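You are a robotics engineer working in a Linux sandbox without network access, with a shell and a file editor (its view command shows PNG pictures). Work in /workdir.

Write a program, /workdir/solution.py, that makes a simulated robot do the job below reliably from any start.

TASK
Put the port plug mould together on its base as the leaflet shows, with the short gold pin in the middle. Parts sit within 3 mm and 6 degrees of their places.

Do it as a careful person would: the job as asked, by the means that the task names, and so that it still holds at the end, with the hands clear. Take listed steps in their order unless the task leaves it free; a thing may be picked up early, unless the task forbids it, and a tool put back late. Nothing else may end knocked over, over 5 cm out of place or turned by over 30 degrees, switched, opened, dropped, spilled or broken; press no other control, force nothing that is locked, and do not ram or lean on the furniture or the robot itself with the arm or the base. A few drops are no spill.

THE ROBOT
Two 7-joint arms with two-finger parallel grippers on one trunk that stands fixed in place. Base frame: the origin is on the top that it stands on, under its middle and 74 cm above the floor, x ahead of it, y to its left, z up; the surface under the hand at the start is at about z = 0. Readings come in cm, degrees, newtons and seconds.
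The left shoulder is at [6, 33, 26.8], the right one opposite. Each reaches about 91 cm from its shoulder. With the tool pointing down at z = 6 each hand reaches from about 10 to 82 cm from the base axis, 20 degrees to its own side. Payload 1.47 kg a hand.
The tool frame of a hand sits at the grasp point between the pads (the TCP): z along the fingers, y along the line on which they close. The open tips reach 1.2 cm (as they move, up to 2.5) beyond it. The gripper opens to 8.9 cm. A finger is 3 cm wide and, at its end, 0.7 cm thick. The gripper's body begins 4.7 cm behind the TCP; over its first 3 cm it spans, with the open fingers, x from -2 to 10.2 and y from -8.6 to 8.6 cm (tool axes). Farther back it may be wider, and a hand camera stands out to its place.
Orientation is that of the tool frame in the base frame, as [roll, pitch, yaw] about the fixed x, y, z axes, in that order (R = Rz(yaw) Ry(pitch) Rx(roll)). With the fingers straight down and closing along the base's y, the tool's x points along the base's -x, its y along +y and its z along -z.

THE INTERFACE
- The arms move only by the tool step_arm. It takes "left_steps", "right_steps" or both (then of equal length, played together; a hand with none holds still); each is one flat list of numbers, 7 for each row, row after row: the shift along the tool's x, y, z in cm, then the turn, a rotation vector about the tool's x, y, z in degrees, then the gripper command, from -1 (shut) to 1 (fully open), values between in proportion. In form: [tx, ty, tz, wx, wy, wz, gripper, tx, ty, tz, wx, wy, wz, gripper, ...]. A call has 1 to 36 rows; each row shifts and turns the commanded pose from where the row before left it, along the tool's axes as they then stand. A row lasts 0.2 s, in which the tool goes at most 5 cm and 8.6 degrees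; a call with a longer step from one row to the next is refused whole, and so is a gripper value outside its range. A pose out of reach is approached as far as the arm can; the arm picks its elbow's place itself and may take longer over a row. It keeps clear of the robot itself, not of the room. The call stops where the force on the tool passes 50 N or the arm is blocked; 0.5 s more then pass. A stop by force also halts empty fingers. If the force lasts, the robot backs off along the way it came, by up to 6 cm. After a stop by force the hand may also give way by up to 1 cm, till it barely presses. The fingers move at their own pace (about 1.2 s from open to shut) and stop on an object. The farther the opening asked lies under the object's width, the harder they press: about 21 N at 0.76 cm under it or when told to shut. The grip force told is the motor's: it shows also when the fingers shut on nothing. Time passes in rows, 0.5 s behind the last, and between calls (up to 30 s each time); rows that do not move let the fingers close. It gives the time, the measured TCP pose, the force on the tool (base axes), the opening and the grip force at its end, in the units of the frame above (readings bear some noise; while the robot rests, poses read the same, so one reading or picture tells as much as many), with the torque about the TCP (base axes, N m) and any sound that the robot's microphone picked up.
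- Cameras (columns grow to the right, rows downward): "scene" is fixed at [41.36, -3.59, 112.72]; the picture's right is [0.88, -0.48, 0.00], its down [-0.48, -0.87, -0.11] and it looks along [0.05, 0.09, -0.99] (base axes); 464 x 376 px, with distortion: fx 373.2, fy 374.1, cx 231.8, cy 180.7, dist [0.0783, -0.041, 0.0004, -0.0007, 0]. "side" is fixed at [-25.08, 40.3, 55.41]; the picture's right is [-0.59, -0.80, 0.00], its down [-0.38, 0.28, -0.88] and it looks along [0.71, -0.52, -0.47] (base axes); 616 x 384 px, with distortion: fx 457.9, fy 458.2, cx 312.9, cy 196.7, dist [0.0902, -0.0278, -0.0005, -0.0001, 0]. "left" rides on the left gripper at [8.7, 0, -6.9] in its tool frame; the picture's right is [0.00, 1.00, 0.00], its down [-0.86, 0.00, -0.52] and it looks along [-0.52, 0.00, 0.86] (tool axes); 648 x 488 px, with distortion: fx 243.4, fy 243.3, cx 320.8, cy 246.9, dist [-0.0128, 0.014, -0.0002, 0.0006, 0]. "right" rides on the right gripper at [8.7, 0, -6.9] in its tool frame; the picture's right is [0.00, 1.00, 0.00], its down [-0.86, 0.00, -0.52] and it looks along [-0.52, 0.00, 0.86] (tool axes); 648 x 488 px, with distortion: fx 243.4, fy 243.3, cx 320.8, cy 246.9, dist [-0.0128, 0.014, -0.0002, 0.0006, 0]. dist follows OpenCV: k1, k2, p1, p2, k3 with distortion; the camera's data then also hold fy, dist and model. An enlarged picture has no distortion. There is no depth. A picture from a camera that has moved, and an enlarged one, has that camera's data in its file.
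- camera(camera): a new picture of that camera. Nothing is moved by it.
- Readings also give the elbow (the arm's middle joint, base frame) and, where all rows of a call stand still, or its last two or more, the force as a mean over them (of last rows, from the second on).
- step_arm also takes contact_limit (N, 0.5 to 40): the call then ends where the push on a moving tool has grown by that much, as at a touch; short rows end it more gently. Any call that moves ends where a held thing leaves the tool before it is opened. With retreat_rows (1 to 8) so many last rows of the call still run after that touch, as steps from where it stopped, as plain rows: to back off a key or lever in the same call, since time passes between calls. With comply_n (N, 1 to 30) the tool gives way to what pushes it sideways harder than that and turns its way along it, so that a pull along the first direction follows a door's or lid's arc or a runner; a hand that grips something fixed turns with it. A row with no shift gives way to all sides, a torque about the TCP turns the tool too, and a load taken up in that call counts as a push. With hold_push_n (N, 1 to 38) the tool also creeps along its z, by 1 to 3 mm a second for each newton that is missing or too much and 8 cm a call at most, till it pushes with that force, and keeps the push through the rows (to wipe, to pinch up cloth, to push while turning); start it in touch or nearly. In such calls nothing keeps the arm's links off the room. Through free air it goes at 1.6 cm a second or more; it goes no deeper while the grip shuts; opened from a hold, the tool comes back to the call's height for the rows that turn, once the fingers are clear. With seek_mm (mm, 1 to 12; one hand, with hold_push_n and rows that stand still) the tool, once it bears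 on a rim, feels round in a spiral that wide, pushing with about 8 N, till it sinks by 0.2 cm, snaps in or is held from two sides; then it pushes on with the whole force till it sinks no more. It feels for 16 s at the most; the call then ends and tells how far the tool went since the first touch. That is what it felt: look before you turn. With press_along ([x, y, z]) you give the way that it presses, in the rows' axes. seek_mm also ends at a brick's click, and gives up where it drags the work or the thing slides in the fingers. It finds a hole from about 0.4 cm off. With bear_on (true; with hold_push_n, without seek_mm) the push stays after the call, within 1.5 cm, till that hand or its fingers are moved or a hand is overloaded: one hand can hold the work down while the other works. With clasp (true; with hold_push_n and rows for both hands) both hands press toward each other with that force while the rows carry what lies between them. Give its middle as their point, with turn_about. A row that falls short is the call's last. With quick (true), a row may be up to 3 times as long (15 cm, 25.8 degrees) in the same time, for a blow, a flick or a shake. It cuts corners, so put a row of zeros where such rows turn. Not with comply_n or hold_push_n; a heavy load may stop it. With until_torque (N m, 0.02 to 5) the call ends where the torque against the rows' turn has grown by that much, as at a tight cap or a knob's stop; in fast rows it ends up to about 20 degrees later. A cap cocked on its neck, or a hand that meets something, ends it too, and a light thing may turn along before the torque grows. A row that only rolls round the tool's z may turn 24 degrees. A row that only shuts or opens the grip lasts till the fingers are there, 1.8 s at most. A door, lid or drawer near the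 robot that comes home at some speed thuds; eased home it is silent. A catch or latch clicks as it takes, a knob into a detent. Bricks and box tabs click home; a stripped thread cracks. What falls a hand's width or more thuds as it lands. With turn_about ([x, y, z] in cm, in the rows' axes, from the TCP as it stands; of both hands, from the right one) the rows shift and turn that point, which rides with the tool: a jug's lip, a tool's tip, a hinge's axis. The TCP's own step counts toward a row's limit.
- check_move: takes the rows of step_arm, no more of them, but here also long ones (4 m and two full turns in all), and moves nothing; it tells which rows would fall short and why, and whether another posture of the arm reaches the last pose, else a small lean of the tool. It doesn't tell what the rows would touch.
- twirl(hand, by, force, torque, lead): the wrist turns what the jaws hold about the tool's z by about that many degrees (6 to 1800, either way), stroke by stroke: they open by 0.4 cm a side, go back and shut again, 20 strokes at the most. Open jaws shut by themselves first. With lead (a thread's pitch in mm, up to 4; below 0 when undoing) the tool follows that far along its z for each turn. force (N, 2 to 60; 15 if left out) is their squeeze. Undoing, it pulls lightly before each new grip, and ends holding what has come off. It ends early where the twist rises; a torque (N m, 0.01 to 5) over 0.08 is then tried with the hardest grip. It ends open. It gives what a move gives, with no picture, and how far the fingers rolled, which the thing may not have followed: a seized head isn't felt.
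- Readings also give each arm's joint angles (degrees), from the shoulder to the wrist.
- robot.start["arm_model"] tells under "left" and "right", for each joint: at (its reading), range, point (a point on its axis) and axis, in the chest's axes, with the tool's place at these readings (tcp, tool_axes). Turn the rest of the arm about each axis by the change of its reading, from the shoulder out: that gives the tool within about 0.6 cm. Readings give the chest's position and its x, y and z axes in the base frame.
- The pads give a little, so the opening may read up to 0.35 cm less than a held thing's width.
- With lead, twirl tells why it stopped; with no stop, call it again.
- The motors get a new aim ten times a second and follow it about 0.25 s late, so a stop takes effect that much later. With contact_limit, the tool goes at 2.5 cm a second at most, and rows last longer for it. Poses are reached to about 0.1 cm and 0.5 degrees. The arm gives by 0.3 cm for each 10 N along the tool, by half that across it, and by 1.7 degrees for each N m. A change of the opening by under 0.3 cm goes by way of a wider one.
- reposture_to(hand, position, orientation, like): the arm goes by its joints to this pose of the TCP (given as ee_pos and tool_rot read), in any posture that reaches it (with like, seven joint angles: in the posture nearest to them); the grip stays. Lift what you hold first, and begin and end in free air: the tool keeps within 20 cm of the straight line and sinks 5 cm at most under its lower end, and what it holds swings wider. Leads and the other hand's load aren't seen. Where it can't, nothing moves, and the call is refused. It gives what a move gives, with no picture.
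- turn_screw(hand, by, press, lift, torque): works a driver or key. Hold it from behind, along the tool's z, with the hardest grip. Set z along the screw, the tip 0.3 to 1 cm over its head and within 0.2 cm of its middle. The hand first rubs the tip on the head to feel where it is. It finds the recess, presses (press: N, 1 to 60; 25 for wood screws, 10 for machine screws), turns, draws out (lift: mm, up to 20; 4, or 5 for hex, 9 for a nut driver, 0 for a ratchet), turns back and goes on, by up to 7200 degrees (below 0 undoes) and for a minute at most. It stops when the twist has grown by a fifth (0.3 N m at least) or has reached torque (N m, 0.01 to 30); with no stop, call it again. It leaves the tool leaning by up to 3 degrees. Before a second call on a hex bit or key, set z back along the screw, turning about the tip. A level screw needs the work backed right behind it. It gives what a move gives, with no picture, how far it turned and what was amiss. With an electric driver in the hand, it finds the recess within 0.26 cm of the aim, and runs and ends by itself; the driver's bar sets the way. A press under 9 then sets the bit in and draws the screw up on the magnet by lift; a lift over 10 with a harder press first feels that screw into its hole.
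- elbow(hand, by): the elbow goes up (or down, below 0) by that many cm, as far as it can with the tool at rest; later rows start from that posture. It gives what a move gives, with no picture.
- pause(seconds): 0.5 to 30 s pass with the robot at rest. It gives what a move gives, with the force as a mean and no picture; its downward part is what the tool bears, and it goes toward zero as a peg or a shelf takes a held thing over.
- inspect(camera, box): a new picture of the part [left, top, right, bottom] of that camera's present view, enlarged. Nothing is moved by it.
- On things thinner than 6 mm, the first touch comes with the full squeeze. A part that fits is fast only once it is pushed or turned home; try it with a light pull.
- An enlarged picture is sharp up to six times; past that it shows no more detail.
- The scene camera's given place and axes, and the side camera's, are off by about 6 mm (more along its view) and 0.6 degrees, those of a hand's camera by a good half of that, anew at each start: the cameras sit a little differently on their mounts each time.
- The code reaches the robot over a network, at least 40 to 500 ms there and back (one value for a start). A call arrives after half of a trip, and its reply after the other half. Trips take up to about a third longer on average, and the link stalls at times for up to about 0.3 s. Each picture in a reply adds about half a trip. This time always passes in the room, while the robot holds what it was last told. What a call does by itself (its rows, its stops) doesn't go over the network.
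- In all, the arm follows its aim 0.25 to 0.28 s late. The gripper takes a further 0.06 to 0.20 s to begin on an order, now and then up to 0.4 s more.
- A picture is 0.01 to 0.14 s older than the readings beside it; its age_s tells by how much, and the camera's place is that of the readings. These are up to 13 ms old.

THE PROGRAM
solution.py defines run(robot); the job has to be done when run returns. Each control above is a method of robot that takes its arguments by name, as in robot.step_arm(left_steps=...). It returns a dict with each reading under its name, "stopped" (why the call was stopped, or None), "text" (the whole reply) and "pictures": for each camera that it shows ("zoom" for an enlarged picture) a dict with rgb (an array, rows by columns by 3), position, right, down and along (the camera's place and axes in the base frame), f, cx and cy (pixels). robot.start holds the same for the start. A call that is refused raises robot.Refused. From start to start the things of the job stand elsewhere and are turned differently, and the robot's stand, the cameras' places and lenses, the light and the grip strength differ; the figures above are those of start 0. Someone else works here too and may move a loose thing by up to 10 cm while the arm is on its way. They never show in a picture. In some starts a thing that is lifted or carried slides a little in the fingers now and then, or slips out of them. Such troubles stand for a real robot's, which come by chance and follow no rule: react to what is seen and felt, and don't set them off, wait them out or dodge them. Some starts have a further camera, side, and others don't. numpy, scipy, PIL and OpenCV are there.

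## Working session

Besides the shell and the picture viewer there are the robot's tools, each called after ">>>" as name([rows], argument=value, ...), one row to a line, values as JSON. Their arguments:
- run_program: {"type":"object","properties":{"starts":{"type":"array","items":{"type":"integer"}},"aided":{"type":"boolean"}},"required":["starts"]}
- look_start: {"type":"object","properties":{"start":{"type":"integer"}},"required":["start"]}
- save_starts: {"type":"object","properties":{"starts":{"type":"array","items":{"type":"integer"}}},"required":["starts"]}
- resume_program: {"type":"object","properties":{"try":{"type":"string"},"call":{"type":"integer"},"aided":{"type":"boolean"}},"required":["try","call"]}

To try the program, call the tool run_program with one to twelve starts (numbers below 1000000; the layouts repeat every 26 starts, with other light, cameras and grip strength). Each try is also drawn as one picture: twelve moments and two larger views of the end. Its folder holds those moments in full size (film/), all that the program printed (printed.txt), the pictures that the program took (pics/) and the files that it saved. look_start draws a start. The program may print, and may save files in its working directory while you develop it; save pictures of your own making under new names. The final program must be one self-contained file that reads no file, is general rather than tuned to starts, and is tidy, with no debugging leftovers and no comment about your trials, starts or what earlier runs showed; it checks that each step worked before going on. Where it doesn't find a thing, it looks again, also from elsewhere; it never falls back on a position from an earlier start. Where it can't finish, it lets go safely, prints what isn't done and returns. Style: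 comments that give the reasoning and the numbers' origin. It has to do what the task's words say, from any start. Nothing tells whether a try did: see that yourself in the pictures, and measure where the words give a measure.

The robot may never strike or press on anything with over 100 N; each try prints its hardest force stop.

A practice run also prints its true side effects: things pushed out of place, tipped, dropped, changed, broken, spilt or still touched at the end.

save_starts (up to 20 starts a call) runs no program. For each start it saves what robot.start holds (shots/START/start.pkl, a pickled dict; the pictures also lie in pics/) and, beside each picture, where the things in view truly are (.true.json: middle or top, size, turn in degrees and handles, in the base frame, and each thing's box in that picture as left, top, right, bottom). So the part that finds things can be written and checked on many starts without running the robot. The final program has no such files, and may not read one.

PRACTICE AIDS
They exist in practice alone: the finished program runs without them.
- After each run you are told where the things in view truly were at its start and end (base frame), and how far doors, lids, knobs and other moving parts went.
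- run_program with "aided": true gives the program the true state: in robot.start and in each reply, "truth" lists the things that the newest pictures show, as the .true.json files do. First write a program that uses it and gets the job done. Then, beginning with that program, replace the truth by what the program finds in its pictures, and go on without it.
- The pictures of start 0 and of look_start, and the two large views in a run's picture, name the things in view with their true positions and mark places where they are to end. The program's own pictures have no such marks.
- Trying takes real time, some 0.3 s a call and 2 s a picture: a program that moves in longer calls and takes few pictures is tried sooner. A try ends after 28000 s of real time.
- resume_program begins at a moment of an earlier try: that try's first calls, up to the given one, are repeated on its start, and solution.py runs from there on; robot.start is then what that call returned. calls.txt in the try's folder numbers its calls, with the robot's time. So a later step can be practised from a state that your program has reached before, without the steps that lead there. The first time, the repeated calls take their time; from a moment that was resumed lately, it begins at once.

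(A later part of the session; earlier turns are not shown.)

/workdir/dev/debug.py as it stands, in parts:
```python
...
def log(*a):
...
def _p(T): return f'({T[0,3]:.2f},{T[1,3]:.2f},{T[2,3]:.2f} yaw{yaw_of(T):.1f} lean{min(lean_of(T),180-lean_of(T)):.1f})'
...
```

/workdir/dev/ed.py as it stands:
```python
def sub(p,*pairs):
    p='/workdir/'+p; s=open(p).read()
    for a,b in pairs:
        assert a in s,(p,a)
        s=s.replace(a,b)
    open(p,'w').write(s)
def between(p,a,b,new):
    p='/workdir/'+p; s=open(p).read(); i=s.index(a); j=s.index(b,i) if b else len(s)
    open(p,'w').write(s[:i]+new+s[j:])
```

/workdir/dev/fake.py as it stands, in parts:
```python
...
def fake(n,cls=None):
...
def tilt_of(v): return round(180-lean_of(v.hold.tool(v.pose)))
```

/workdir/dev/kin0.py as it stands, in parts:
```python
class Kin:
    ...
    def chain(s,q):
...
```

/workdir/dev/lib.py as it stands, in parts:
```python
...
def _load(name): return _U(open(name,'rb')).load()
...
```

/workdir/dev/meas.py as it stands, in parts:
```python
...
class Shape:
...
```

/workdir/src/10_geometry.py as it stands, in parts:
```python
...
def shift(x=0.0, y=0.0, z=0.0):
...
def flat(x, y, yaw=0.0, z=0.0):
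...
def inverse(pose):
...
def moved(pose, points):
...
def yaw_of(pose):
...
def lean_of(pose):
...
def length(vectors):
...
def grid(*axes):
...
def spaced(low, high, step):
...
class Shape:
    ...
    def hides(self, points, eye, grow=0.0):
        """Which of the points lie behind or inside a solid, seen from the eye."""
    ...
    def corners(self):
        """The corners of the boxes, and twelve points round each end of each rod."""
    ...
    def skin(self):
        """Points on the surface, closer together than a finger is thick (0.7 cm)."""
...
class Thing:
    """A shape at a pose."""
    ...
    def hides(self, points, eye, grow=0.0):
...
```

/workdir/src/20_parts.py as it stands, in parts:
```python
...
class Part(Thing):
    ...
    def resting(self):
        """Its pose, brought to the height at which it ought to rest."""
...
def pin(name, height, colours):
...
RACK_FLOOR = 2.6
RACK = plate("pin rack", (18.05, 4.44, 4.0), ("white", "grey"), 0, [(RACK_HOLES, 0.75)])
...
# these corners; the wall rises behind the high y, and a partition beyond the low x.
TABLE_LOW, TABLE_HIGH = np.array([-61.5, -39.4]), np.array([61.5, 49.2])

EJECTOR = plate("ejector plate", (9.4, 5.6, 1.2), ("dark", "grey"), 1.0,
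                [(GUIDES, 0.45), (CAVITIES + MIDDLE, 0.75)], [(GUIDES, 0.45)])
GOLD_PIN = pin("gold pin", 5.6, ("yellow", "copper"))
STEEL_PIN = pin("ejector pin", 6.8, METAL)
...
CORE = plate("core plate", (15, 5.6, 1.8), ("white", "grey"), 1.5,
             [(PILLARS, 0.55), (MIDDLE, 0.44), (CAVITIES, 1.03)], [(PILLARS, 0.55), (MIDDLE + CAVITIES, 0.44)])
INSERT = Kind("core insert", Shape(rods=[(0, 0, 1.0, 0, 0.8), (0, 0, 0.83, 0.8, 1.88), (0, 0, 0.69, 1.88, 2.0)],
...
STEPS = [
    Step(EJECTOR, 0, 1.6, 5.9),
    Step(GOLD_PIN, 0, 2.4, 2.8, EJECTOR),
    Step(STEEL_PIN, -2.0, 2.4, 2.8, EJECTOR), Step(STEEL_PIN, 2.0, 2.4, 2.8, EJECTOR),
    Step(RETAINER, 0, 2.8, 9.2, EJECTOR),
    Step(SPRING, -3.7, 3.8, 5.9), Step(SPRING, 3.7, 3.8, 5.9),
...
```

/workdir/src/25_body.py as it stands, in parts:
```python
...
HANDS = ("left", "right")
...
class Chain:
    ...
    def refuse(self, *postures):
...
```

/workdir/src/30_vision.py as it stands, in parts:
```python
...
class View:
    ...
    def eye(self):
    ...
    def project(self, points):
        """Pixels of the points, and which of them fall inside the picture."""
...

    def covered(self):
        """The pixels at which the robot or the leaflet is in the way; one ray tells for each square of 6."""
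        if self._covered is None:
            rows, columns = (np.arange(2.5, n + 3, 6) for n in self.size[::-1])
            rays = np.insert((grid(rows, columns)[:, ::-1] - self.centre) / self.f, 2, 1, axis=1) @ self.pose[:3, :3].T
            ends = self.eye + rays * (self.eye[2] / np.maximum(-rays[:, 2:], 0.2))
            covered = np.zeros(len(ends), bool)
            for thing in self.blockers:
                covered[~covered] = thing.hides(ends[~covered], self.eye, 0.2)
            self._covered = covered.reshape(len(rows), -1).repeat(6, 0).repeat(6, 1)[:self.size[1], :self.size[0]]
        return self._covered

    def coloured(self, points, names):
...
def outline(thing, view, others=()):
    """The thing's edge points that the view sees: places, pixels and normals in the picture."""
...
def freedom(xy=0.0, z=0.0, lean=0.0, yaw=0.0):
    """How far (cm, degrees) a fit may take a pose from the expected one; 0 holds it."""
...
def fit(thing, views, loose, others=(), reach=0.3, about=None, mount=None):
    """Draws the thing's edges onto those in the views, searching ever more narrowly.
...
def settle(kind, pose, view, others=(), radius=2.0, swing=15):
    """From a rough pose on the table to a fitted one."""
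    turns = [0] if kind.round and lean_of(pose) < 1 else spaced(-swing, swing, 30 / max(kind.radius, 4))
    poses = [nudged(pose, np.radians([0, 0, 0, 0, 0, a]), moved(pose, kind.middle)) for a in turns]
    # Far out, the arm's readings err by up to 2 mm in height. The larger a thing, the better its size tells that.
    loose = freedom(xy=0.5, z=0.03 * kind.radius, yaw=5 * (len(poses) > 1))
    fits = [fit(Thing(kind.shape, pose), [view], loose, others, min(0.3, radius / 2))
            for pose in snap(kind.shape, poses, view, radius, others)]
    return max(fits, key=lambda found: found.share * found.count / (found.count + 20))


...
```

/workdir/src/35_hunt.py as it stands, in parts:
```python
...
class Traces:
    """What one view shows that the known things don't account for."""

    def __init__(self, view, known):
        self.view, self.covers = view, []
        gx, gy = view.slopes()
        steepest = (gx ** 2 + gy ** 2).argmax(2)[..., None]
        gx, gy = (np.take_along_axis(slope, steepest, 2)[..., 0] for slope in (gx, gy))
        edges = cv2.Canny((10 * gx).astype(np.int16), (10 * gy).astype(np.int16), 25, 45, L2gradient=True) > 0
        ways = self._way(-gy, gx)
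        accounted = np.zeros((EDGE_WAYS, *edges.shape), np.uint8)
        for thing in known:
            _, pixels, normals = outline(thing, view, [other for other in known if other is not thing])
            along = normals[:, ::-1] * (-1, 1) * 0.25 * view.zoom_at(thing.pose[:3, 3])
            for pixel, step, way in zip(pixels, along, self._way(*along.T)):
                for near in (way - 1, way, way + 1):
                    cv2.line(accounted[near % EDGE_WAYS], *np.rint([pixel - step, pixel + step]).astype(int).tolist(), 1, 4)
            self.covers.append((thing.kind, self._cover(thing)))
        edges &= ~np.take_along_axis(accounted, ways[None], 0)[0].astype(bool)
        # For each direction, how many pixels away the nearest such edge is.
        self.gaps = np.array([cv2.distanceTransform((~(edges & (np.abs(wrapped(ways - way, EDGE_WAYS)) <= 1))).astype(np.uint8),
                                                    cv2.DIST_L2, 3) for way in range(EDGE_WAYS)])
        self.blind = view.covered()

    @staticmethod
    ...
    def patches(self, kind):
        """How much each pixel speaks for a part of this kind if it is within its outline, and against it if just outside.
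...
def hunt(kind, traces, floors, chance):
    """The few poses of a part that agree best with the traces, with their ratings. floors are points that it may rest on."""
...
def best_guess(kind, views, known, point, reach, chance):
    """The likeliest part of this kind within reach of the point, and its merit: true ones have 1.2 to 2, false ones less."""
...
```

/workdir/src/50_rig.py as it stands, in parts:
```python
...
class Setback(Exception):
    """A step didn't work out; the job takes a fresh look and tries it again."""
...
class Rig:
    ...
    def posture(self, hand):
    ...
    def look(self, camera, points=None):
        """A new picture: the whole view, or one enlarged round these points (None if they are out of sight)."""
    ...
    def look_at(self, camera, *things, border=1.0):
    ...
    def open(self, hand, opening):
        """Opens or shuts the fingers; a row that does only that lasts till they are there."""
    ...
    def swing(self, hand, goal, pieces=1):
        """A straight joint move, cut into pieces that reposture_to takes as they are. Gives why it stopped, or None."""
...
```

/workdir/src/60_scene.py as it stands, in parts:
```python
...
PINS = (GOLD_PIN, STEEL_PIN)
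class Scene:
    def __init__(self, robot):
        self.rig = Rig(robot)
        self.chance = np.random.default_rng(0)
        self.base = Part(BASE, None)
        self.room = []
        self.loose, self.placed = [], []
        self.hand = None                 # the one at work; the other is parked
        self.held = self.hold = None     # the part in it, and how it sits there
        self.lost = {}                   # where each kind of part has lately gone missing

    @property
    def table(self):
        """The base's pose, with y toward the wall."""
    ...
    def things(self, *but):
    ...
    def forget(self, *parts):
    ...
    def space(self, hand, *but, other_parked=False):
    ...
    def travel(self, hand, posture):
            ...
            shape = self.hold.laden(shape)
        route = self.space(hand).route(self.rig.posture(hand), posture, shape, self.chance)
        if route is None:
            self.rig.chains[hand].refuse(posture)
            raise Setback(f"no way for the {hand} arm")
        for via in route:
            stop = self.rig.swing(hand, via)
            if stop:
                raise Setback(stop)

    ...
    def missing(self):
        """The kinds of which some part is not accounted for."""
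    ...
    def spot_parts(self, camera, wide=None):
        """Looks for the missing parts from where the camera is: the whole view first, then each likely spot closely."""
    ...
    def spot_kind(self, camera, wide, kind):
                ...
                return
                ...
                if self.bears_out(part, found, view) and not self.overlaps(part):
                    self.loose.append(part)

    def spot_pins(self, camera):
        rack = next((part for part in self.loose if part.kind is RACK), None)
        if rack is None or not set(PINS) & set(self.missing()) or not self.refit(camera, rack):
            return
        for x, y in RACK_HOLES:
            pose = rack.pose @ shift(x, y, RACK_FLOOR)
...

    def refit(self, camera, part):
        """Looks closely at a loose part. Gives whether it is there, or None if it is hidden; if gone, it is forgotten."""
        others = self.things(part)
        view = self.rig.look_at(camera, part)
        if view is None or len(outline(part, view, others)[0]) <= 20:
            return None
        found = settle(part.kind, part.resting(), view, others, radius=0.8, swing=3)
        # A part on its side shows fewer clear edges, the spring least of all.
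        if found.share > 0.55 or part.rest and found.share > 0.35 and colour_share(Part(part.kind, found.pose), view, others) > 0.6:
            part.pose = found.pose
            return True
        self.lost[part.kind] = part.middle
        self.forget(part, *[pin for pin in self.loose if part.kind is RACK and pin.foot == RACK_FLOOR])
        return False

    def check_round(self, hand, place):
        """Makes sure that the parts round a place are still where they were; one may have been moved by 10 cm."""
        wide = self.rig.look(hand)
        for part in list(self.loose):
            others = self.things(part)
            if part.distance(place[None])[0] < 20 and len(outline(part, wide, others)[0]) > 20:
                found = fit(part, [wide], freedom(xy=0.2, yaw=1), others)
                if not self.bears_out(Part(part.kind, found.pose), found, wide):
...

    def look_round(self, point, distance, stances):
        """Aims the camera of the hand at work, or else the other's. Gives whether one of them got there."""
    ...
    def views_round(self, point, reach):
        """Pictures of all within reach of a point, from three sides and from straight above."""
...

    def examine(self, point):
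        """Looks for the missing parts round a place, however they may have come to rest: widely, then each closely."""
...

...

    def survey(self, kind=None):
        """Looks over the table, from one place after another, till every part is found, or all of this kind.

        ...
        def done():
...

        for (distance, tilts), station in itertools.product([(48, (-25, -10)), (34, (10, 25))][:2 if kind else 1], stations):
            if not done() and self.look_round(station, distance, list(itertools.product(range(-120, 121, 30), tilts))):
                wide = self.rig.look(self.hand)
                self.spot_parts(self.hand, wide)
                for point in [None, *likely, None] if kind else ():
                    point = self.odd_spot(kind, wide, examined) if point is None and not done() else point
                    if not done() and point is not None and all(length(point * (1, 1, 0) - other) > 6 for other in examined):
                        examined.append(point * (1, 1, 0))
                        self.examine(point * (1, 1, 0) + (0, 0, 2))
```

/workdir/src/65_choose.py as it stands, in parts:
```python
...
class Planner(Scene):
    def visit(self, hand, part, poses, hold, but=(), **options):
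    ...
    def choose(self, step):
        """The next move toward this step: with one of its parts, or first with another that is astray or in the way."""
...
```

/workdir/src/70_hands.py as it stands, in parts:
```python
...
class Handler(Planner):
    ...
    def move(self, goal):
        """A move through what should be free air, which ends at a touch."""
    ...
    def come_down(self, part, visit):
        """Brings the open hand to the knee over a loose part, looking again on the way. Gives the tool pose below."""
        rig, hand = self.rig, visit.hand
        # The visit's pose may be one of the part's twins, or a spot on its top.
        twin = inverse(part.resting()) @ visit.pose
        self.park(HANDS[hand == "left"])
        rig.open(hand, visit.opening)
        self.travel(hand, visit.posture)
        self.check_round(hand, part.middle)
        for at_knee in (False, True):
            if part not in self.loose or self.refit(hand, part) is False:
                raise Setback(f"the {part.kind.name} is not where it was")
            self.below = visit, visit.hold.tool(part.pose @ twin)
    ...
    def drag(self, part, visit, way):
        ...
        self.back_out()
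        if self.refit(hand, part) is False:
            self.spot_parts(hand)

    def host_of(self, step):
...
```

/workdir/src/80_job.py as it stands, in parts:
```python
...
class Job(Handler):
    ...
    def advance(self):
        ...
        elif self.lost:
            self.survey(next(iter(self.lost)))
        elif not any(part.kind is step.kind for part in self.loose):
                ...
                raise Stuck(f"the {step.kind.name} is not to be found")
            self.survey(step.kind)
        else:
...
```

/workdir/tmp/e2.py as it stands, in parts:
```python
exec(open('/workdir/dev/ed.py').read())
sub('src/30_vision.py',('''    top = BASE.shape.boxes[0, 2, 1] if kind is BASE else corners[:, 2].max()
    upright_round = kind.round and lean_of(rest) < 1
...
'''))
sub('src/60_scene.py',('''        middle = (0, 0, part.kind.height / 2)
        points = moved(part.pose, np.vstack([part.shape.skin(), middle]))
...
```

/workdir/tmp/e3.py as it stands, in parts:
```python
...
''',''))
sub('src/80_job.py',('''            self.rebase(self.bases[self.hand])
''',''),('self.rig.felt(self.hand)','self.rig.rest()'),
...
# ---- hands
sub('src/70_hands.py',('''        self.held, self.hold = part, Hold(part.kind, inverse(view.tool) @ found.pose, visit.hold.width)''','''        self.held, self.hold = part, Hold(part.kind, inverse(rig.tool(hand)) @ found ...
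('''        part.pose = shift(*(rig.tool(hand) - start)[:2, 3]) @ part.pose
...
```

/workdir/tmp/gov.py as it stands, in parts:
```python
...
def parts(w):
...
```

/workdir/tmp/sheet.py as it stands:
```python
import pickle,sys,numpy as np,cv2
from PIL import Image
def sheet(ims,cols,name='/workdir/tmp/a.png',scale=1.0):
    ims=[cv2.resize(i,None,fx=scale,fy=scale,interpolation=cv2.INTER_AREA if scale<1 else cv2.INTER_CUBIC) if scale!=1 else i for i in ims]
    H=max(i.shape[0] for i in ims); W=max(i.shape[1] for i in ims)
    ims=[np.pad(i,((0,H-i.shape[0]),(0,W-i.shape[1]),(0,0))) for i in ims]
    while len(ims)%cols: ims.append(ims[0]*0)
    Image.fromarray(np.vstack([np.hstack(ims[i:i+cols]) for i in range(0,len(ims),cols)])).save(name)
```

View /workdir/tmp/a.png

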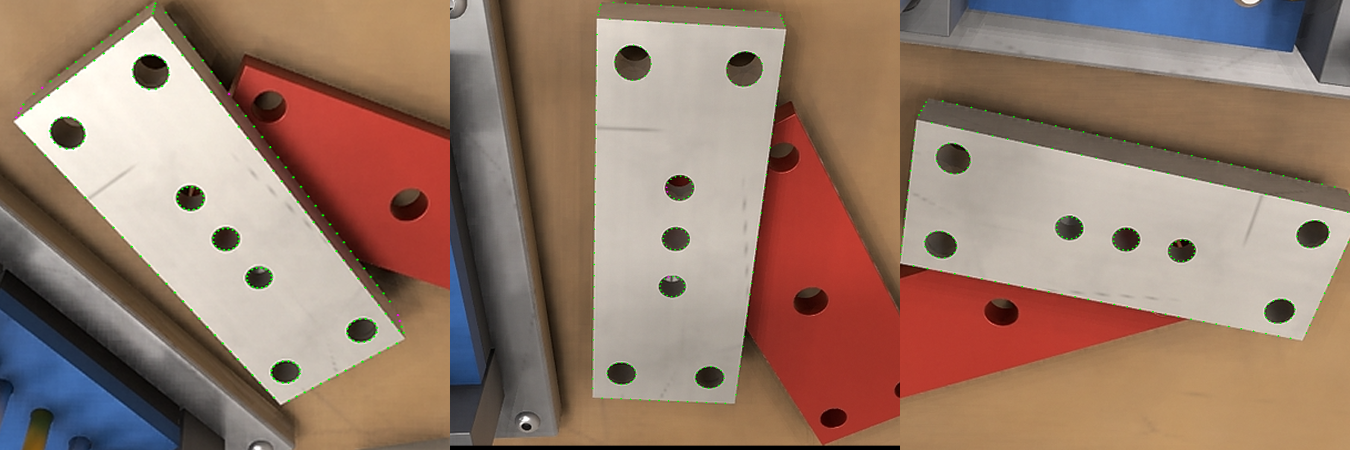

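```bash
cd /workdir; sed -i 's/\[(PILLARS, 0.55), (MIDDLE + CAVITIES, 0.44)\]/[(PILLARS, 0.55), (MIDDLE + CAVITIES, 0.47)]/' src/20_parts.py; grep -nE "EXAMINE|NOTE|=== MOVE|SETBACK|ODD|fit ejector_pin \[[0-9]+\] " runs/022_start1024/log.txt | sed -n '/NOTE DROP ejector pin/,+45p' | cut -c1-200
```

```text
528:[343 t451 c67] NOTE DROP ejector pin u0.78 (42.64,-3.41,21.98 yaw-16.2 lean0.1)
533:[346 t455 c67] SETBACK the ejector pin is not in the fingers
537:[350 t460 c68] fit ejector_pin [350] (47.52,0.58,2.38 yaw180.0 lean0.0) d [-0.02  0.02  0.  ] [ 0. -0. -0.] share 0.33 n66
542:[353 t464 c68] fit ejector_pin [353] (47.53,0.50,2.38 yaw-180.0 lean0.0) d [-0.02 -0.06 -0.  ] [ 0. -0. -0.] share 0.30 n64
547:[356 t468 c69] fit ejector_pin [356] (47.58,0.56,2.39 yaw180.0 lean0.0) d [ 0.04 -0.01 -0.  ] [-0.  0. -0.] share 0.38 n37
555:[358 t468 c69] fit ejector_pin [358] (51.58,0.56,2.39 yaw180.0 lean0.0) d [ 0.03 -0.   -0.  ] [-0.  0. -0.] share 0.91 n67
557:[358 t468 c70] NOTE SURVEY ejector pin {'ejector pin': array([47.43,  0.51, 21.92])}
561:[363 t473 c70] fit ejector_pin [363] (18.53,-11.81,2.57 yaw0.0 lean0.0) d [0. 0. 0.] [0. 0. 0.] share 0.00 n0
562:[364 t473 c70] fit ejector_pin [364] (22.92,-11.54,2.57 yaw0.0 lean0.0) d [0. 0. 0.] [0. 0. 0.] share 0.00 n0
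563:[365 t473 c70] fit ejector_pin [365] (27.42,-11.54,2.57 yaw0.0 lean0.0) d [0. 0. 0.] [0. 0. 0.] share 0.00 n0
564:[366 t473 c70] fit ejector_pin [366] (31.96,-12.08,2.57 yaw0.0 lean0.0) d [-0.01 -0.15  0.  ] [ 0. -0.  0.] share 0.16 n44
565:[366 t473 c71] ODD ejector pin (90.97,-48.90,0.51 yaw-88.9 lean89.9) 1.47
578:[378 t493 c78] EXAMINE wide ejector pin (51.42,4.21,1.47 yaw-180.0 lean89.3) 0.96 4
599:[390 t513 c85] EXAMINE close ejector pin (50.44,4.59,1.71 yaw-0.2 lean89.8) 0.98 4 foot 1.0092095945901156
600:[390 t513 c85] ODD ejector pin (26.84,-1.51,1.45 yaw117.2 lean79.3) 1.47
621:[402 t536 c92] EXAMINE wide ejector pin (25.63,-1.69,0.74 yaw121.0 lean87.0) 1.47 4
630:[414 t557 c97] EXAMINE close ejector pin (25.61,-1.70,0.74 yaw120.9 lean87.0) 1.65 4 foot 0.0
631:[414 t557 c97] NOTE FOUND [('(25.61,-1.70,0.74 yaw120.9 lean87.0)', array([27.35, -4.61,  0.56]), 1, 0, np.float64(0.0))]
632:[414 t557 c97] NOTE TRUTH ejector pin [51.6, 0.6, 5.8] tilt 0 yaw -180.0 [2.4, 9.2]
633:[414 t557 c97] NOTE TRUTH ejector pin [27.4, -4.6, 0.6] tilt 93 yaw 28.0 [-0.6, 1.7]
634:[414 t557 c98] === MOVE ejector pin left (25.61,-1.70,0.74 yaw120.9 lean87.0) rest 1 tool (27.35,-4.61,2.69 yaw120.9 lean0.0) ('put', '(39.94,11.57,0.76 yaw-120.0 lean87.0)')
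650:[423 t574 c100] fit ejector_pin [421] (25.65,-1.65,0.74 yaw121.1 lean87.0) d [ 0.04  0.05 -0.  ] [0.   0.   0.29] share 0.54 n95
651:[424 t574 c100] fit ejector_pin [424] (25.49,-1.73,0.74 yaw118.6 lean87.0) d [ 0.01 -0.02 -0.  ] [0.   0.   0.75] share 0.47 n94
652:[424 t574 c100] fit ejector_pin [424] (25.29,-1.47,0.74 yaw119.7 lean87.0) d [ 0.01 -0.05 -0.  ] [-0.   -0.    1.84] share 0.49 n90
653:[424 t574 c100] fit ejector_pin [424] (25.61,-1.67,0.74 yaw121.0 lean87.0) d [0.15 0.03 0.  ] [-0.   -0.   -2.91] share 0.68 n95
654:[425 t574 c100] fit ejector_pin [425] (25.63,-1.67,0.74 yaw116.7 lean87.0) d [0.15 0.01 0.  ] [-0.   -0.   -1.21] share 0.51 n94
655:[425 t574 c100] fit ejector_pin [425] (25.29,-1.47,0.74 yaw119.8 lean87.0) d [0.   0.01 0.  ] [-0.   -0.    1.81] share 0.46 n90
656:[425 t574 c100] fit ejector_pin [425] (25.61,-1.67,0.74 yaw120.9 lean87.0) d [0.15 0.09 0.  ] [-0.   -0.   -3.02] share 0.66 n95
658:[428 t583 c100] fit ejector_pin [428] (25.62,-1.71,0.74 yaw120.8 lean87.0) d [ 0.   -0.13 -0.  ] [0.  0.  2.9] share 0.85 n89
659:[428 t583 c100] fit ejector_pin [428] (25.62,-1.71,0.74 yaw120.8 lean87.0) d [ 0.08 -0.02 -0.  ] [ 0.    0.   -3.09] share 0.87 n89
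660:[428 t583 c100] fit ejector_pin [428] (25.62,-1.71,0.74 yaw120.8 lean87.0) d [ 0.15  0.02 -0.  ] [0.   0.   2.91] share 0.84 n89
662:[431 t586 c100] fit ejector_pin [431] (25.63,-1.71,0.74 yaw120.9 lean87.0) d [ 0.02 -0.01 -0.  ] [0.   0.   0.02] share 0.86 n87
667:[436 t593 c100] fit ejector_pin [436] (25.65,-1.70,15.28 yaw120.9 lean87.0) d [-0.    0.   -0.01] [ 0.03  0.02 -0.03] share 0.77 n66
668:[436 t593 c100] fit ejector_pin [436] (25.65,-1.71,15.27 yaw120.9 lean87.0) d [ 0.   -0.   -0.02] [ 0.02  0.02 -0.03] share 0.77 n66
669:[436 t593 c100] fit ejector_pin [436] (25.67,-1.72,15.17 yaw120.9 lean87.7) d [ 0.01 -0.02  0.18] [-0.6  -0.36 -0.05] share 0.73 n66
670:[436 t593 c100] fit ejector_pin [436] (25.65,-1.70,14.72 yaw120.8 lean86.8) d [-0.    0.    0.03] [0.15 0.09 0.  ] share 0.23 n66
671:[436 t593 c101] fit ejector_pin [436] (25.64,-1.67,14.54 yaw120.8 lean85.3) d [-0.01  0.03  0.15] [ 1.43  0.85 -0.04] share 0.28 n68
672:[436 t593 c101] fit ejector_pin [436] (25.67,-1.70,14.05 yaw120.2 lean87.3) d [ 0.02  0.   -0.03] [-0.26 -0.19 -0.05] share 0.06 n72
676:[441 t602 c101] fit ejector_pin [441] (39.93,11.52,15.22 yaw-123.7 lean86.9) d [-0.  0. -0.] [-0.01  0.01 -0.01] share 0.80 n66
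677:[441 t602 c101] fit ejector_pin [441] (39.93,11.52,15.22 yaw-123.7 lean87.0) d [ 0.  0. -0.] [-0.    0.   -0.01] share 0.79 n66
678:[441 t602 c101] fit ejector_pin [441] (39.94,11.54,15.11 yaw-124.9 lean87.7) d [0.01 0.02 0.19] [ 0.65 -0.37  0.  ] share 0.74 n66
679:[441 t602 c101] fit ejector_pin [441] (39.93,11.51,14.66 yaw-123.3 lean86.7) d [ 0.   -0.01  0.04] [-0.22  0.12  0.02] share 0.26 n66
680:[441 t602 c101] fit ejector_pin [441] (39.92,11.52,14.45 yaw-123.2 lean86.5) d [-0.   -0.    0.13] [-0.39  0.23 -0.  ] share 0.32 n68
681:[441 t602 c101] fit ejector_pin [441] (39.93,11.53,14.00 yaw-124.3 lean87.4) d [ 0.01  0.01 -0.02] [ 0.39 -0.23  0.  ] share 0.00 n0
690:[446 t611 c102] fit ejector_pin [446] (39.84,11.49,3.07 yaw-123.8 lean86.9) d [-0.  0. -0.] [-0.    0.   -0.02] share 0.77 n66
691:[446 t611 c102] fit ejector_pin [446] (39.84,11.50,3.07 yaw-123.8 lean86.9) d [-0.  0. -0.] [-0.    0.   -0.02] share 0.77 n66
```

```bash
cd /workdir; sed -n '691,760p' runs/022_start1024/log.txt | grep -E "EXAMINE|NOTE|=== MOVE|SETBACK|ODD|fit ejector_pin \[[0-9]+\] " | cut -c1-170 | head -30; python3 tmp/show.py 022_start1024 424 428 453 454 462 463
```

```text
[446 t611 c102] fit ejector_pin [446] (39.84,11.50,3.07 yaw-123.8 lean86.9) d [-0.  0. -0.] [-0.    0.   -0.02] share 0.77 n66
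[446 t611 c102] fit ejector_pin [446] (39.85,11.51,2.90 yaw-126.6 lean88.2) d [0.01 0.02 0.13] [ 1.11 -0.64 -0.03] share 0.62 n66
[446 t611 c102] fit ejector_pin [446] (39.85,11.47,2.51 yaw-122.7 lean86.3) d [ 0.01 -0.02  0.05] [-0.58  0.32  0.13] share 0.52 n66
[446 t611 c102] fit ejector_pin [446] (39.85,11.51,2.27 yaw-124.6 lean87.5) d [0.01 0.02 0.1 ] [ 0.49 -0.28 -0.02] share 0.34 n68
[446 t611 c102] fit ejector_pin [446] (39.86,11.50,1.88 yaw-123.5 lean87.4) d [0.02 0.   0.01] [ 0.39 -0.27  0.07] share 0.07 n70
[453 t621 c102] fit ejector_pin [453] (39.76,11.17,0.74 yaw-116.9 lean87.0) d [ 0.07  0.04 -0.  ] [-0.    0.    0.16] share 0.52 n94
[453 t621 c102] fit ejector_pin [453] (39.91,11.46,0.74 yaw-117.0 lean87.0) d [ 0.03  0.04 -0.  ] [ 0.   -0.    0.14] share 0.59 n94
[453 t621 c102] fit ejector_pin [453] (39.74,11.18,0.74 yaw-123.1 lean87.0) d [-0.02 -0.03 -0.  ] [ 0.   -0.   -0.01] share 0.52 n95
[453 t621 c103] === MOVE ejector pin left (39.91,11.46,0.74 yaw-117.0 lean87.0) rest 1 tool (41.41,14.41,2.82 yaw-117.0 lean60.0) ('put', '(31.63,-1.49,0.00 yaw120.0 lean
[459 t628 c104] fit ejector_pin [459] (39.82,11.53,0.74 yaw-116.8 lean87.0) d [-0.09  0.07  0.  ] [-0.    0.    0.16] share 0.43 n89
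[460 t628 c104] fit ejector_pin [460] (39.64,11.62,0.74 yaw-121.3 lean87.0) d [-0.11  0.08  0.  ] [-0.    0.   -1.33] share 0.44 n89
[460 t628 c104] fit ejector_pin [460] (39.49,11.33,0.74 yaw-121.1 lean87.0) d [-0.01  0.04  0.  ] [ 0.  -0.  -1.1] share 0.51 n89
[462 t628 c104] fit ejector_pin [462] (18.81,-11.46,2.54 yaw-0.1 lean0.0) d [0. 0. 0.] [0. 0. 0.] share 0.00 n0
[462 t628 c104] fit ejector_pin [462] (18.36,-11.92,2.54 yaw-0.1 lean0.0) d [0. 0. 0.] [0. 0. 0.] share 0.00 n0
[463 t628 c104] fit ejector_pin [463] (22.92,-11.54,2.54 yaw-0.1 lean0.0) d [0. 0. 0.] [0. 0. 0.] share 0.00 n0
[464 t628 c105] fit ejector_pin [464] (27.17,-11.42,2.54 yaw-0.1 lean0.0) d [0. 0. 0.] [0. 0. 0.] share 0.00 n0
[464 t628 c105] fit ejector_pin [464] (27.73,-11.55,2.54 yaw-0.1 lean0.0) d [0. 0. 0.] [0. 0. 0.] share 0.00 n0
[465 t628 c105] fit ejector_pin [465] (32.34,-11.72,2.54 yaw-0.1 lean0.0) d [ 0.06 -0.04  0.  ] [ 0.  0. -0.] share 0.16 n44
[465 t628 c105] fit ejector_pin [465] (31.51,-11.78,2.54 yaw-0.1 lean0.0) d [-0.11  0.01  0.  ] [-0. -0. -0.] share 0.16 n44
[465 t628 c105] fit ejector_pin [465] (32.18,-11.77,2.54 yaw-0.1 lean0.0) d [ 0.02  0.02 -0.  ] [-0. -0. -0.] share 0.16 n44
[465 t628 c105] SETBACK the ejector pin is not where it was
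[466 t632 c105] NOTE SURVEY ejector pin {'ejector pin': array([41.45, 14.49,  0.56])}
[471 t638 c105] fit ejector_pin [471] (18.49,-11.53,2.60 yaw-0.0 lean0.0) d [0. 0. 0.] [0. 0. 0.] share 0.00 n0
[472 t638 c105] fit ejector_pin [472] (22.84,-11.13,2.60 yaw-0.0 lean0.0) d [-0.05  0.07 -0.  ] [-0. -0.  0.] share 0.14 n44
[472 t638 c105] fit ejector_pin [472] (23.01,-11.58,2.60 yaw-0.0 lean0.0) d [-0.15  0.18 -0.  ] [-0. -0.  0.] share 0.14 n44
[472 t638 c105] fit ejector_pin [472] (23.05,-11.28,2.60 yaw-0.0 lean0.0) d [-0.   -0.13  0.  ] [0. 0. 0.] share 0.14 n44
[473 t638 c105] fit ejector_pin [473] (27.36,-11.19,2.60 yaw-0.0 lean0.0) d [-0.03  0.03 -0.  ] [0. 0. 0.] share 0.07 n44
[474 t638 c105] fit ejector_pin [474] (32.03,-11.60,2.60 yaw-0.0 lean0.0) d [ 0.03 -0.06  0.  ] [0. 0. 0.] share 0.00 n0
[474 t638 c106] ODD ejector pin (107.17,-51.18,-0.09 yaw145.3 lean74.9) 1.48
[486 t657 c113] EXAMINE wide ejector pin (39.91,11.48,0.74 yaw-119.8 lean87.0) 1.55 4Traceback (most recent call last):
  File "/workdir/tmp/show.py", line 13, in <module>
    ims.append(np.array(Image.open(pics[pk.index(int(n))]).convert('RGB')))
                                        ~~~~~~~~^^^^^^^^
ValueError: 454 is not in list
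```

View /workdir/tmp/a.png

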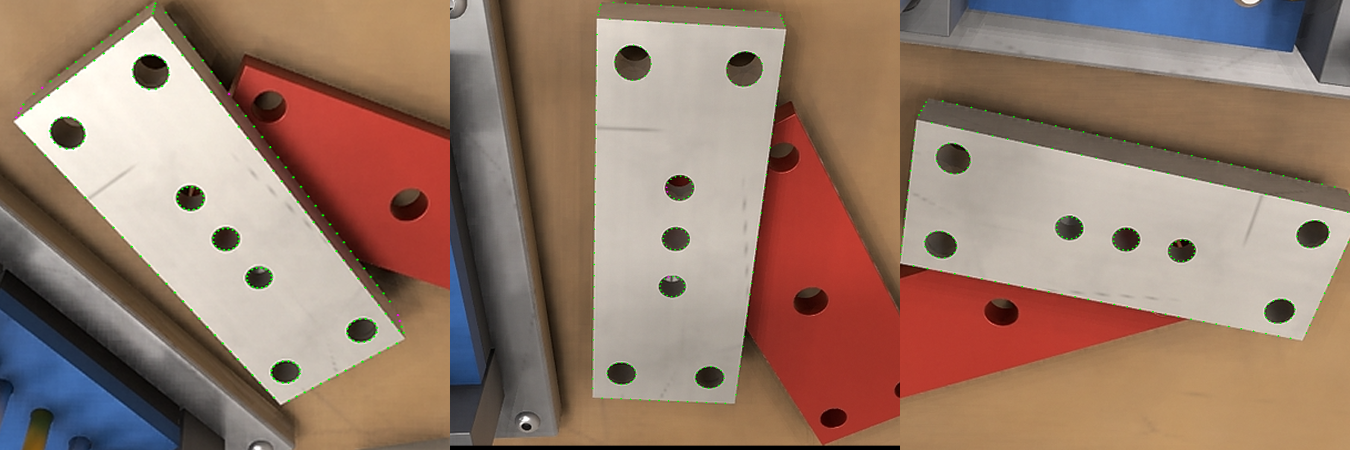

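```bash
cd /workdir; export OMP_NUM_THREADS=1; cat > tmp/e.py <<'E'
exec(open('/workdir/dev/ed.py').read())
sub('src/30_vision.py',
('''    turns = [0] if kind.round and lean_of(pose) < 1 else spaced(-swing, swing, 30 / max(kind.radius, 4))
''','''    turns = [0] if kind.round else spaced(0, swing, 30 / max(kind.radius, 4))
    turns = np.union1d(turns, np.negative(turns))
'''),
('''    def covered(self):
        """The pixels at which the robot or the leaflet is in the way; one ray tells for each square of 6."""
        if self._covered is None:
            rows, columns = (np.arange(2.5, n + 3, 6) for n in self.size[::-1])
            rays = np.insert((grid(rows, columns)[:, ::-1] - self.centre) / self.f, 2, 1, axis=1) @ self.pose[:3, :3].T
            ends = self.eye + rays * (self.eye[2] / np.maximum(-rays[:, 2:], 0.2))
            covered = np.zeros(len(ends), bool)
            for thing in self.blockers:
                covered[~covered] = thing.hides(ends[~covered], self.eye, 0.2)
            self._covered = covered.reshape(len(rows), -1).repeat(6, 0).repeat(6, 1)[:self.size[1], :self.size[0]]
        return self._covered
''','''    def behind(self, things):
        """The pixels at which these things hide the table's plane; one ray tells for each square of 6."""
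        rows, columns = (np.arange(2.5, n + 3, 6) for n in self.size[::-1])
        rays = np.insert((grid(rows, columns)[:, ::-1] - self.centre) / self.f, 2, 1, axis=1) @ self.pose[:3, :3].T
        ends = self.eye + rays * (self.eye[2] / np.maximum(-rays[:, 2:], 0.2))
        hidden = np.zeros(len(ends), bool)
        for thing in things:
            hidden[~hidden] = thing.hides(ends[~hidden], self.eye, 0.2)
        return hidden.reshape(len(rows), -1).repeat(6, 0).repeat(6, 1)[:self.size[1], :self.size[0]]

    def covered(self):
        """The pixels at which the robot or the leaflet is in the way."""
        if self._covered is None:
            self._covered = self.behind(self.blockers)
        return self._covered
'''))
sub('src/20_parts.py',
('''TABLE_LOW, TABLE_HIGH = np.array([-61.5, -39.4]), np.array([61.5, 49.2])
''','''TABLE_LOW, TABLE_HIGH = np.array([-61.5, -39.4]), np.array([61.5, 49.2])
# All that is beyond the top's edges or within 1 cm of them.
BEYOND = Shape([(-500, TABLE_LOW[0] + 1, -500, 500, -1, 0), (TABLE_HIGH[0] - 1, 500, -500, 500, -1, 0),
                (-500, 500, -500, TABLE_LOW[1] + 1, -1, 0), (-500, 500, TABLE_HIGH[1] - 1, 500, -1, 0)])
'''))
sub('src/35_hunt.py',
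('''    """What one view shows that the known things don't account for."""

    def __init__(self, view, known):''','''    """What one view shows that the known things don't account for. What lies behind the masks is left out."""

    def __init__(self, view, known, masks=()):'''),
('''        self.blind = view.covered()
''','''        self.blind = view.covered() | view.behind(masks)
'''))
between('src/60_scene.py','    def refit(self','    def check_round','''    def refit(self, camera, part):
        """Looks closely at a loose part. Gives whether it is there, or None if the view can't tell; if gone, it is forgotten."""
        others = self.things(part)
        view = self.rig.look_at(camera, part)
        if view is None or len(outline(part, view, others)[0]) <= 20:
            return None
        if part.fallen:
            # It has been measured from all sides, which one view may better but can't overrule.
            found = fit(Thing(part.shape, part.resting()), [view], freedom(xy=0.15, yaw=1), others, 0.2, shift(*part.middle))
        else:
            found = settle(part.kind, part.resting(), view, others, radius=0.8, swing=3)
        if found.share > 0.55:
            part.pose = found.pose
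            return True
        return None if part.fallen else self.lose(part)

    def lose(self, part):
        self.lost[part.kind] = part.middle
        self.forget(part, *[pin for pin in self.loose if part.kind is RACK and pin.foot == RACK_FLOOR])
        return False

''')
between('src/60_scene.py','    def examine(self','    def survey(self','''    def inspect(self, part):
        """Looks closely from all sides where a part is thought to be, and takes it as it shows there. Gives whether it does."""
        views = self.views_round(part.middle, part.kind.size + 1.5)
        found, merit = best_guess(part.kind, views, self.things(part), part.middle, 2, self.chance) if views else (None, 0)
        if views: log('EXAMINE close', part.kind.name, _p(found.pose), f'{merit:.2f}', len(views), 'foot', found.foot)
        if merit > 1.15:
            self.forget(part)
            self.loose.append(found)
        return merit > 1.15

    def examine(self, point):
        """Looks for the missing parts round a place, however they may have come to rest: widely, then each closely."""
        views = self.views_round(point, 11)
        for kind in self.missing():
            while views and kind in self.missing():
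                part, merit = best_guess(kind, views, self.things(), point, 11, self.chance)
                log('EXAMINE wide', kind.name, _p(part.pose), f'{merit:.2f}', len(views))
                if merit < 0.88 or not self.inspect(part):
                    break

    def odd_spot(self, kind, wide, examined, near=None):
        """Where the view shows something unknown that is like the kind, away from the places examined; or None.

        With near, only within 30 cm of that place.
        """
        # The table's edges and the plates under the arms look much like bare metal parts.
        plates = Shape(rods=[(*chain.shoulder[:2], 12.5, 0, 2) for chain in self.rig.chains.values()] + [(0, 0, 6, 0, 2)])
        traces = Traces(wide, self.things(), [Thing(BEYOND, self.table), Thing(plates)])
        places = moved(self.table, grid(*[spaced(low, high, 0.4) for low, high in zip(TABLE_LOW, TABLE_HIGH)], [0.5]))
        pixels, inside = wide.project(places)
        x, y = pixels[inside].astype(int).T
        places = places[inside][traces.patches(kind)[y, x, 0] == 1]
        for other in examined:
            places = places[length(places - other) > 8]
        places = places if near is None else places[length(places - near) < 30]
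        if len(places):
            pose, rating = hunt(kind, [traces], places * (1, 1, 0), self.chance)[0]
            log('ODD', kind.name, _p(pose), f'{rating:.2f}')
            if rating > 0.8:
                return moved(pose, kind.middle)
        return None

''')
between('src/60_scene.py','        for (distance, tilts), station in',None,'''        for (distance, tilts), station in itertools.product([(48, (-25, -10)), (34, (10, 25))][:2 if kind else 1], stations):
            if not done() and self.look_round(station, distance, list(itertools.product(range(-120, 121, 30), tilts))):
                wide, known = self.rig.look(self.hand), list(self.loose)
                self.spot_parts(self.hand, wide)
                # One view can't be trusted to tell which way up a part has landed.
                for part in [part for part in self.loose if kind and part not in known and part.kind not in (RACK, *PINS)]:
                    self.inspect(part)
                clues = [lambda: likely and self.odd_spot(kind, wide, examined, likely[0]), *[place.copy for place in likely],
                         lambda: self.odd_spot(kind, wide, examined)]
                for clue in clues if kind else ():
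                    point = None if done() else clue()
                    if point is not None and len(point) and all(length(point * (1, 1, 0) - other) > 6 for other in examined):
                        examined.append(point * (1, 1, 0))
                        self.examine(point * (1, 1, 0) + (0, 0, 2))
''')
E
python3 tmp/e.py; sed -n '/def survey/,$p' src/60_scene.py
```

```text
    def survey(self, kind=None):
        """Looks over the table, from one place after another, till every part is found, or all of this kind.

        The search for one kind begins where it went missing, allows for a fall, and goes round a second time from nearer by.
        """
        # Over the table's middle and its ends, then round the mast, which hides much.
        stations = [*moved(self.table, [(0, 5, 0), (30, 0, 0), (-30, 0, 0), (40, 20, 0), (-40, 20, 0), (40, -20, 0),
                                        (-40, -20, 0)]), *np.array([(8, 0, 0), (0, 12, 0), (0, -12, 0)])]
        likely, examined = [], []
        if kind in self.lost:
            likely = [self.lost.pop(kind) * (1, 1, 0), self.table[:3, 3]]
            stations = sorted(stations + likely[:1], key=lambda station: length(station - likely[0]))

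        def done():
            return kind not in self.missing() if kind else not self.missing()

        for (distance, tilts), station in itertools.product([(48, (-25, -10)), (34, (10, 25))][:2 if kind else 1], stations):
            if not done() and self.look_round(station, distance, list(itertools.product(range(-120, 121, 30), tilts))):
                wide, known = self.rig.look(self.hand), list(self.loose)
                self.spot_parts(self.hand, wide)
                # One view can't be trusted to tell which way up a part has landed.
                for part in [part for part in self.loose if kind and part not in known and part.kind not in (RACK, *PINS)]:
                    self.inspect(part)
                clues = [lambda: likely and self.odd_spot(kind, wide, examined, likely[0]), *[place.copy for place in likely],
                         lambda: self.odd_spot(kind, wide, examined)]
                for clue in clues if kind else ():
                    point = None if done() else clue()
                    if point is not None and len(point) and all(length(point * (1, 1, 0) - other) > 6 for other in examined):
                        examined.append(point * (1, 1, 0))
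                        self.examine(point * (1, 1, 0) + (0, 0, 2))
```

```bash
cd /workdir; export OMP_NUM_THREADS=1; cat > tmp/e.py <<'E'
exec(open('/workdir/dev/ed.py').read())
between('src/60_scene.py','    def survey(self',None,'''    def overviews(self, first=None, distance=48, tilts=(-25, -10)):
        """Wide views from over the table's middle and its ends, then round the mast, which hides much; or from first outward."""
        stations = [*moved(self.table, [(0, 5, 0), (30, 0, 0), (-30, 0, 0), (40, 20, 0), (-40, 20, 0), (40, -20, 0),
                                        (-40, -20, 0)]), *np.array([(8, 0, 0), (0, 12, 0), (0, -12, 0)])]
        if first is not None:
            stations = sorted(stations + [first], key=lambda station: length(station - first))
        for station in stations:
            if self.look_round(station, distance, list(itertools.product(range(-120, 121, 30), tilts))):
                yield self.rig.look(self.hand)

    def survey(self):
        """Looks over the table till every part is found."""
        for wide in self.overviews():
            self.spot_parts(self.hand, wide)
            if not self.missing():
                return

    def search(self, kind):
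        """Looks for a part that may have fallen: first where it went missing, then all over, then again from nearer by."""
        first = self.lost.pop(kind) * (1, 1, 0) if kind in self.lost else None
        examined = []

        def clues(wide):
            if first is not None:
                yield from (self.odd_spot(kind, wide, examined, first), first, self.table[:3, 3])
            yield self.odd_spot(kind, wide, examined)

        for wide in itertools.chain(self.overviews(first), self.overviews(first, 34, (10, 25))):
            known = list(self.loose)
            self.spot_parts(self.hand, wide)
            # One view can't be trusted to tell which way up a part has landed.
            for part in [part for part in self.loose if part not in known and part.kind not in (RACK, *PINS)]:
                self.inspect(part)
            for point in clues(wide) if kind in self.missing() else ():
                if point is not None and all(length(point * (1, 1, 0) - other) > 6 for other in examined):
                    examined.append(point * (1, 1, 0))
                    self.examine(point * (1, 1, 0) + (0, 0, 2))
                    if kind not in self.missing():
                        break
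            if kind not in self.missing():
                return
''')
sub('src/60_scene.py',
('''        self.lost = {}                   # where each kind of part has lately gone missing
''','''        self.lost = {}                   # where each kind of part has lately gone missing
        self.came_by = dict.fromkeys(HANDS, [])    # the postures that each arm passed on its last way
'''),
('''        route = self.space(hand).route(self.rig.posture(hand), posture, shape, self.chance)
        if route is None:
            self.rig.chains[hand].refuse(posture)
            raise Setback(f"no way for the {hand} arm")
        for via in route:
            stop = self.rig.swing(hand, via)
''','''        space, back = self.space(hand), self.came_by[hand][::-1]
        route = space.route(self.rig.posture(hand), posture, shape, self.chance)
        if route is None and back:
            # The way into a tight place is also a way out of it.
            route = space.route(back[-1], posture, shape, self.chance)
            route = route and back + route
        if route is None:
            self.rig.chains[hand].refuse(posture)
            raise Setback(f"no way for the {hand} arm")
        self.came_by[hand] = []
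        for via in route:
            self.came_by[hand].append(self.rig.posture(hand))
            stop = self.rig.swing(hand, via)
'''))
sub('src/80_job.py',
('self.survey(next(iter(self.lost)))','self.search(next(iter(self.lost)))'),
('self.survey(step.kind)','self.search(step.kind)'))
sub('src/70_hands.py',
('''        self.loose.append(part)
        self.refit(hand, part)
''','''        self.loose.append(part)
        # On its side it may have rolled.
        if not part.rest:
            self.refit(hand, part)
        elif not self.inspect(part):
            self.lose(part)
'''),
('''        if self.refit(hand, part) is False:
            self.spot_parts(hand)
''','''        if part.fallen:
            self.lose(part)
        elif self.refit(hand, part) is False:
            self.spot_parts(hand)
'''))
E
python3 tmp/e.py; grep -n "RACK" src/*.py | cut -c1-170
```

```text
src/20_parts.py:91:        return self.slant > 4 or self.foot not in (0, RACK_FLOOR)
src/20_parts.py:135:RACK_HOLES = [(x, 0) for x in (-6.75, -2.25, 2.25, 6.75)]
src/20_parts.py:136:RACK_FLOOR = 2.6
src/20_parts.py:137:RACK = plate("pin rack", (18.05, 4.44, 4.0), ("white", "grey"), 0, [(RACK_HOLES, 0.75)])
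src/60_scene.py:10:LOOSE_KINDS = (RACK, CAVITY, COVER, RETAINER, CORE, EJECTOR, SPACER, RING, BUSH, INSERT, SPRING)
src/60_scene.py:153:        wanted = [RACK] + [step.kind for step in STEPS]
src/60_scene.py:196:        rack = next((part for part in self.loose if part.kind is RACK), None)
src/60_scene.py:199:        for x, y in RACK_HOLES:
src/60_scene.py:200:            pose = rack.pose @ shift(x, y, RACK_FLOOR)
src/60_scene.py:207:                    part = Part(kind, found.pose, RACK_FLOOR)
src/60_scene.py:230:        self.forget(part, *[pin for pin in self.loose if part.kind is RACK and pin.foot == RACK_FLOOR])
src/60_scene.py:332:            for part in [part for part in self.loose if part not in known and part.kind not in (RACK, *PINS)]:
src/65_choose.py:164:        strays = sorted((part for part in self.loose if part.astray and part.kind is not RACK), key=lambda part: -part.heights().max())
src/65_choose.py:174:                       for i, other in enumerate(self.loose) if other not in parts and other.kind is not RACK and other.foot != RACK_FLOOR))
```

```bash
cd /workdir; export OMP_NUM_THREADS=1; cat > tmp/e.py <<'E'
exec(open('/workdir/dev/ed.py').read())
sub('src/70_hands.py',
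('''        rig, hand = self.rig, visit.hand
        end = self.come_down(part, visit)
        self.move(end)
        self.forget(part)
''','''        rig, hand = self.rig, visit.hand
        end = self.come_down(part, visit)
        try:
            self.move(end)
        except Setback:
            # The fingers may have shifted it, or it doesn't lie as was thought.
            self.lose(part)
            raise
        self.forget(part)
'''))
E
python3 tmp/e.py
cat > tmp/t60.py <<'E'
exec(open('/workdir/dev/fake.py').read())
def log(*a): pass
def state(run,n):
    path=glob.glob(f'/workdir/runs/{run}*')[0]; L=int(path.split('start')[1])%26; s=fake(L); st=_load(f'{path}/state{n:04d}.pkl')
    P=lambda t:Part(t.kind,t.pose,t.foot)
    s.base=P(st['base']); s.room=st['room']; s.loose=[P(t) for t in st['loose']]; s.placed=[P(t) for t in st['placed']]; s.hand=st['hand']
    return s
def play(s):
    txt=''; step=STEPS[len(s.placed)]
    for i in range(8):
        t1=time.process_time()
        try: m=s.choose(step)
        except Setback: return txt+f' NONE {time.process_time()-t1:.0f}s'
        part,up=m.part,m.up; h=up.hand; what='drag' if m.way is not None else 'put' if m.down else 'seat'
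        txt+=f' <{what} {"" if part.kind is step.kind else part.kind.name} {h[0]} t{tilt_of(up)} w{up.hold.width:.1f}'+(f' r{Part(part.kind,m.down.pose).rest} t{tilt_of(m.down)}' if m.down else '')+f' {time.process_time()-t1:.0f}s>'
        s.hand=h
        if what=='seat': return txt
        s.forget(part)
        if what=='drag': s.loose.append(Part(part.kind,flat(*(part.middle+m.way)[:2],yaw_of(part.pose))@part.kind.rests[part.rest]))
        else: s.loose.append(Part(part.kind,Part(part.kind,m.down.pose).resting()))
    return txt+' LOOP'
def top(s,c,r=14,name=None):
    im=np.full((600,600,3),255,np.uint8); k=300/r
    for t in sorted(s.things()+s.room,key=lambda t:moved(t.pose,t.shape.corners())[:,2].max()):
        P=moved(t.pose,t.shape.skin()); L=moved(inverse(s.table),P)-moved(inverse(s.table),c)*(1,1,0)
        for p in L[np.argsort(L[:,2])]:
            col=cv2.applyColorMap(np.uint8([[min(p[2]*30,255) if p[2]>0 else 0]]),cv2.COLORMAP_JET)[0,0][::-1]
            cv2.circle(im,(int(300+p[0]*k),int(300-p[1]*k)),3,col.tolist(),-1)
    return im
if __name__=='__main__':
    ims=[]
    for a in sys.argv[1:]:
        run,n=a.split(':'); s=state(run,int(n)); f=[p for p in s.loose if p.fallen]
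        for p in f: print(a,p.kind.name,'rest',p.rest,'slant',round(p.slant),'foot',round(p.foot,2),moved(inverse(s.table),p.middle))
        if f: ims.append(top(s,f[0].middle))
        print(a,play(s),flush=True)
    if ims: sheet(ims,min(3,len(ims)),scale=0.75)
E
python3 tmp/t60.py 022_start1004:304 022_start1011:1395 022_start1007:418
```

```text
022_start1004:304 ejector pin rest 1 slant 16 foot 0 [4.485 7.224 1.31 ]
022_start1004:304  <put  r t16 w0.8 r1 t0 1s> <seat  r t0 w0.8 0s>
022_start1011:1395 sprue bush rest 1 slant 0 foot 0.0 [ 19.593 -15.418   0.991]
022_start1011:1395 cover plate rest 0 slant 18 foot 0 [-1.799  7.188  1.391]
022_start1011:1395  <put  r t35 w5.6 r0 t30 5s> <seat  r t0 w5.6 0s>
022_start1007:418 ejector plate rest 0 slant 12 foot 0 [-5.502  8.649  1.605]
022_start1007:418  <put  r t25 w5.6 r0 t15 1s> <seat  r t0 w5.6 0s>
```

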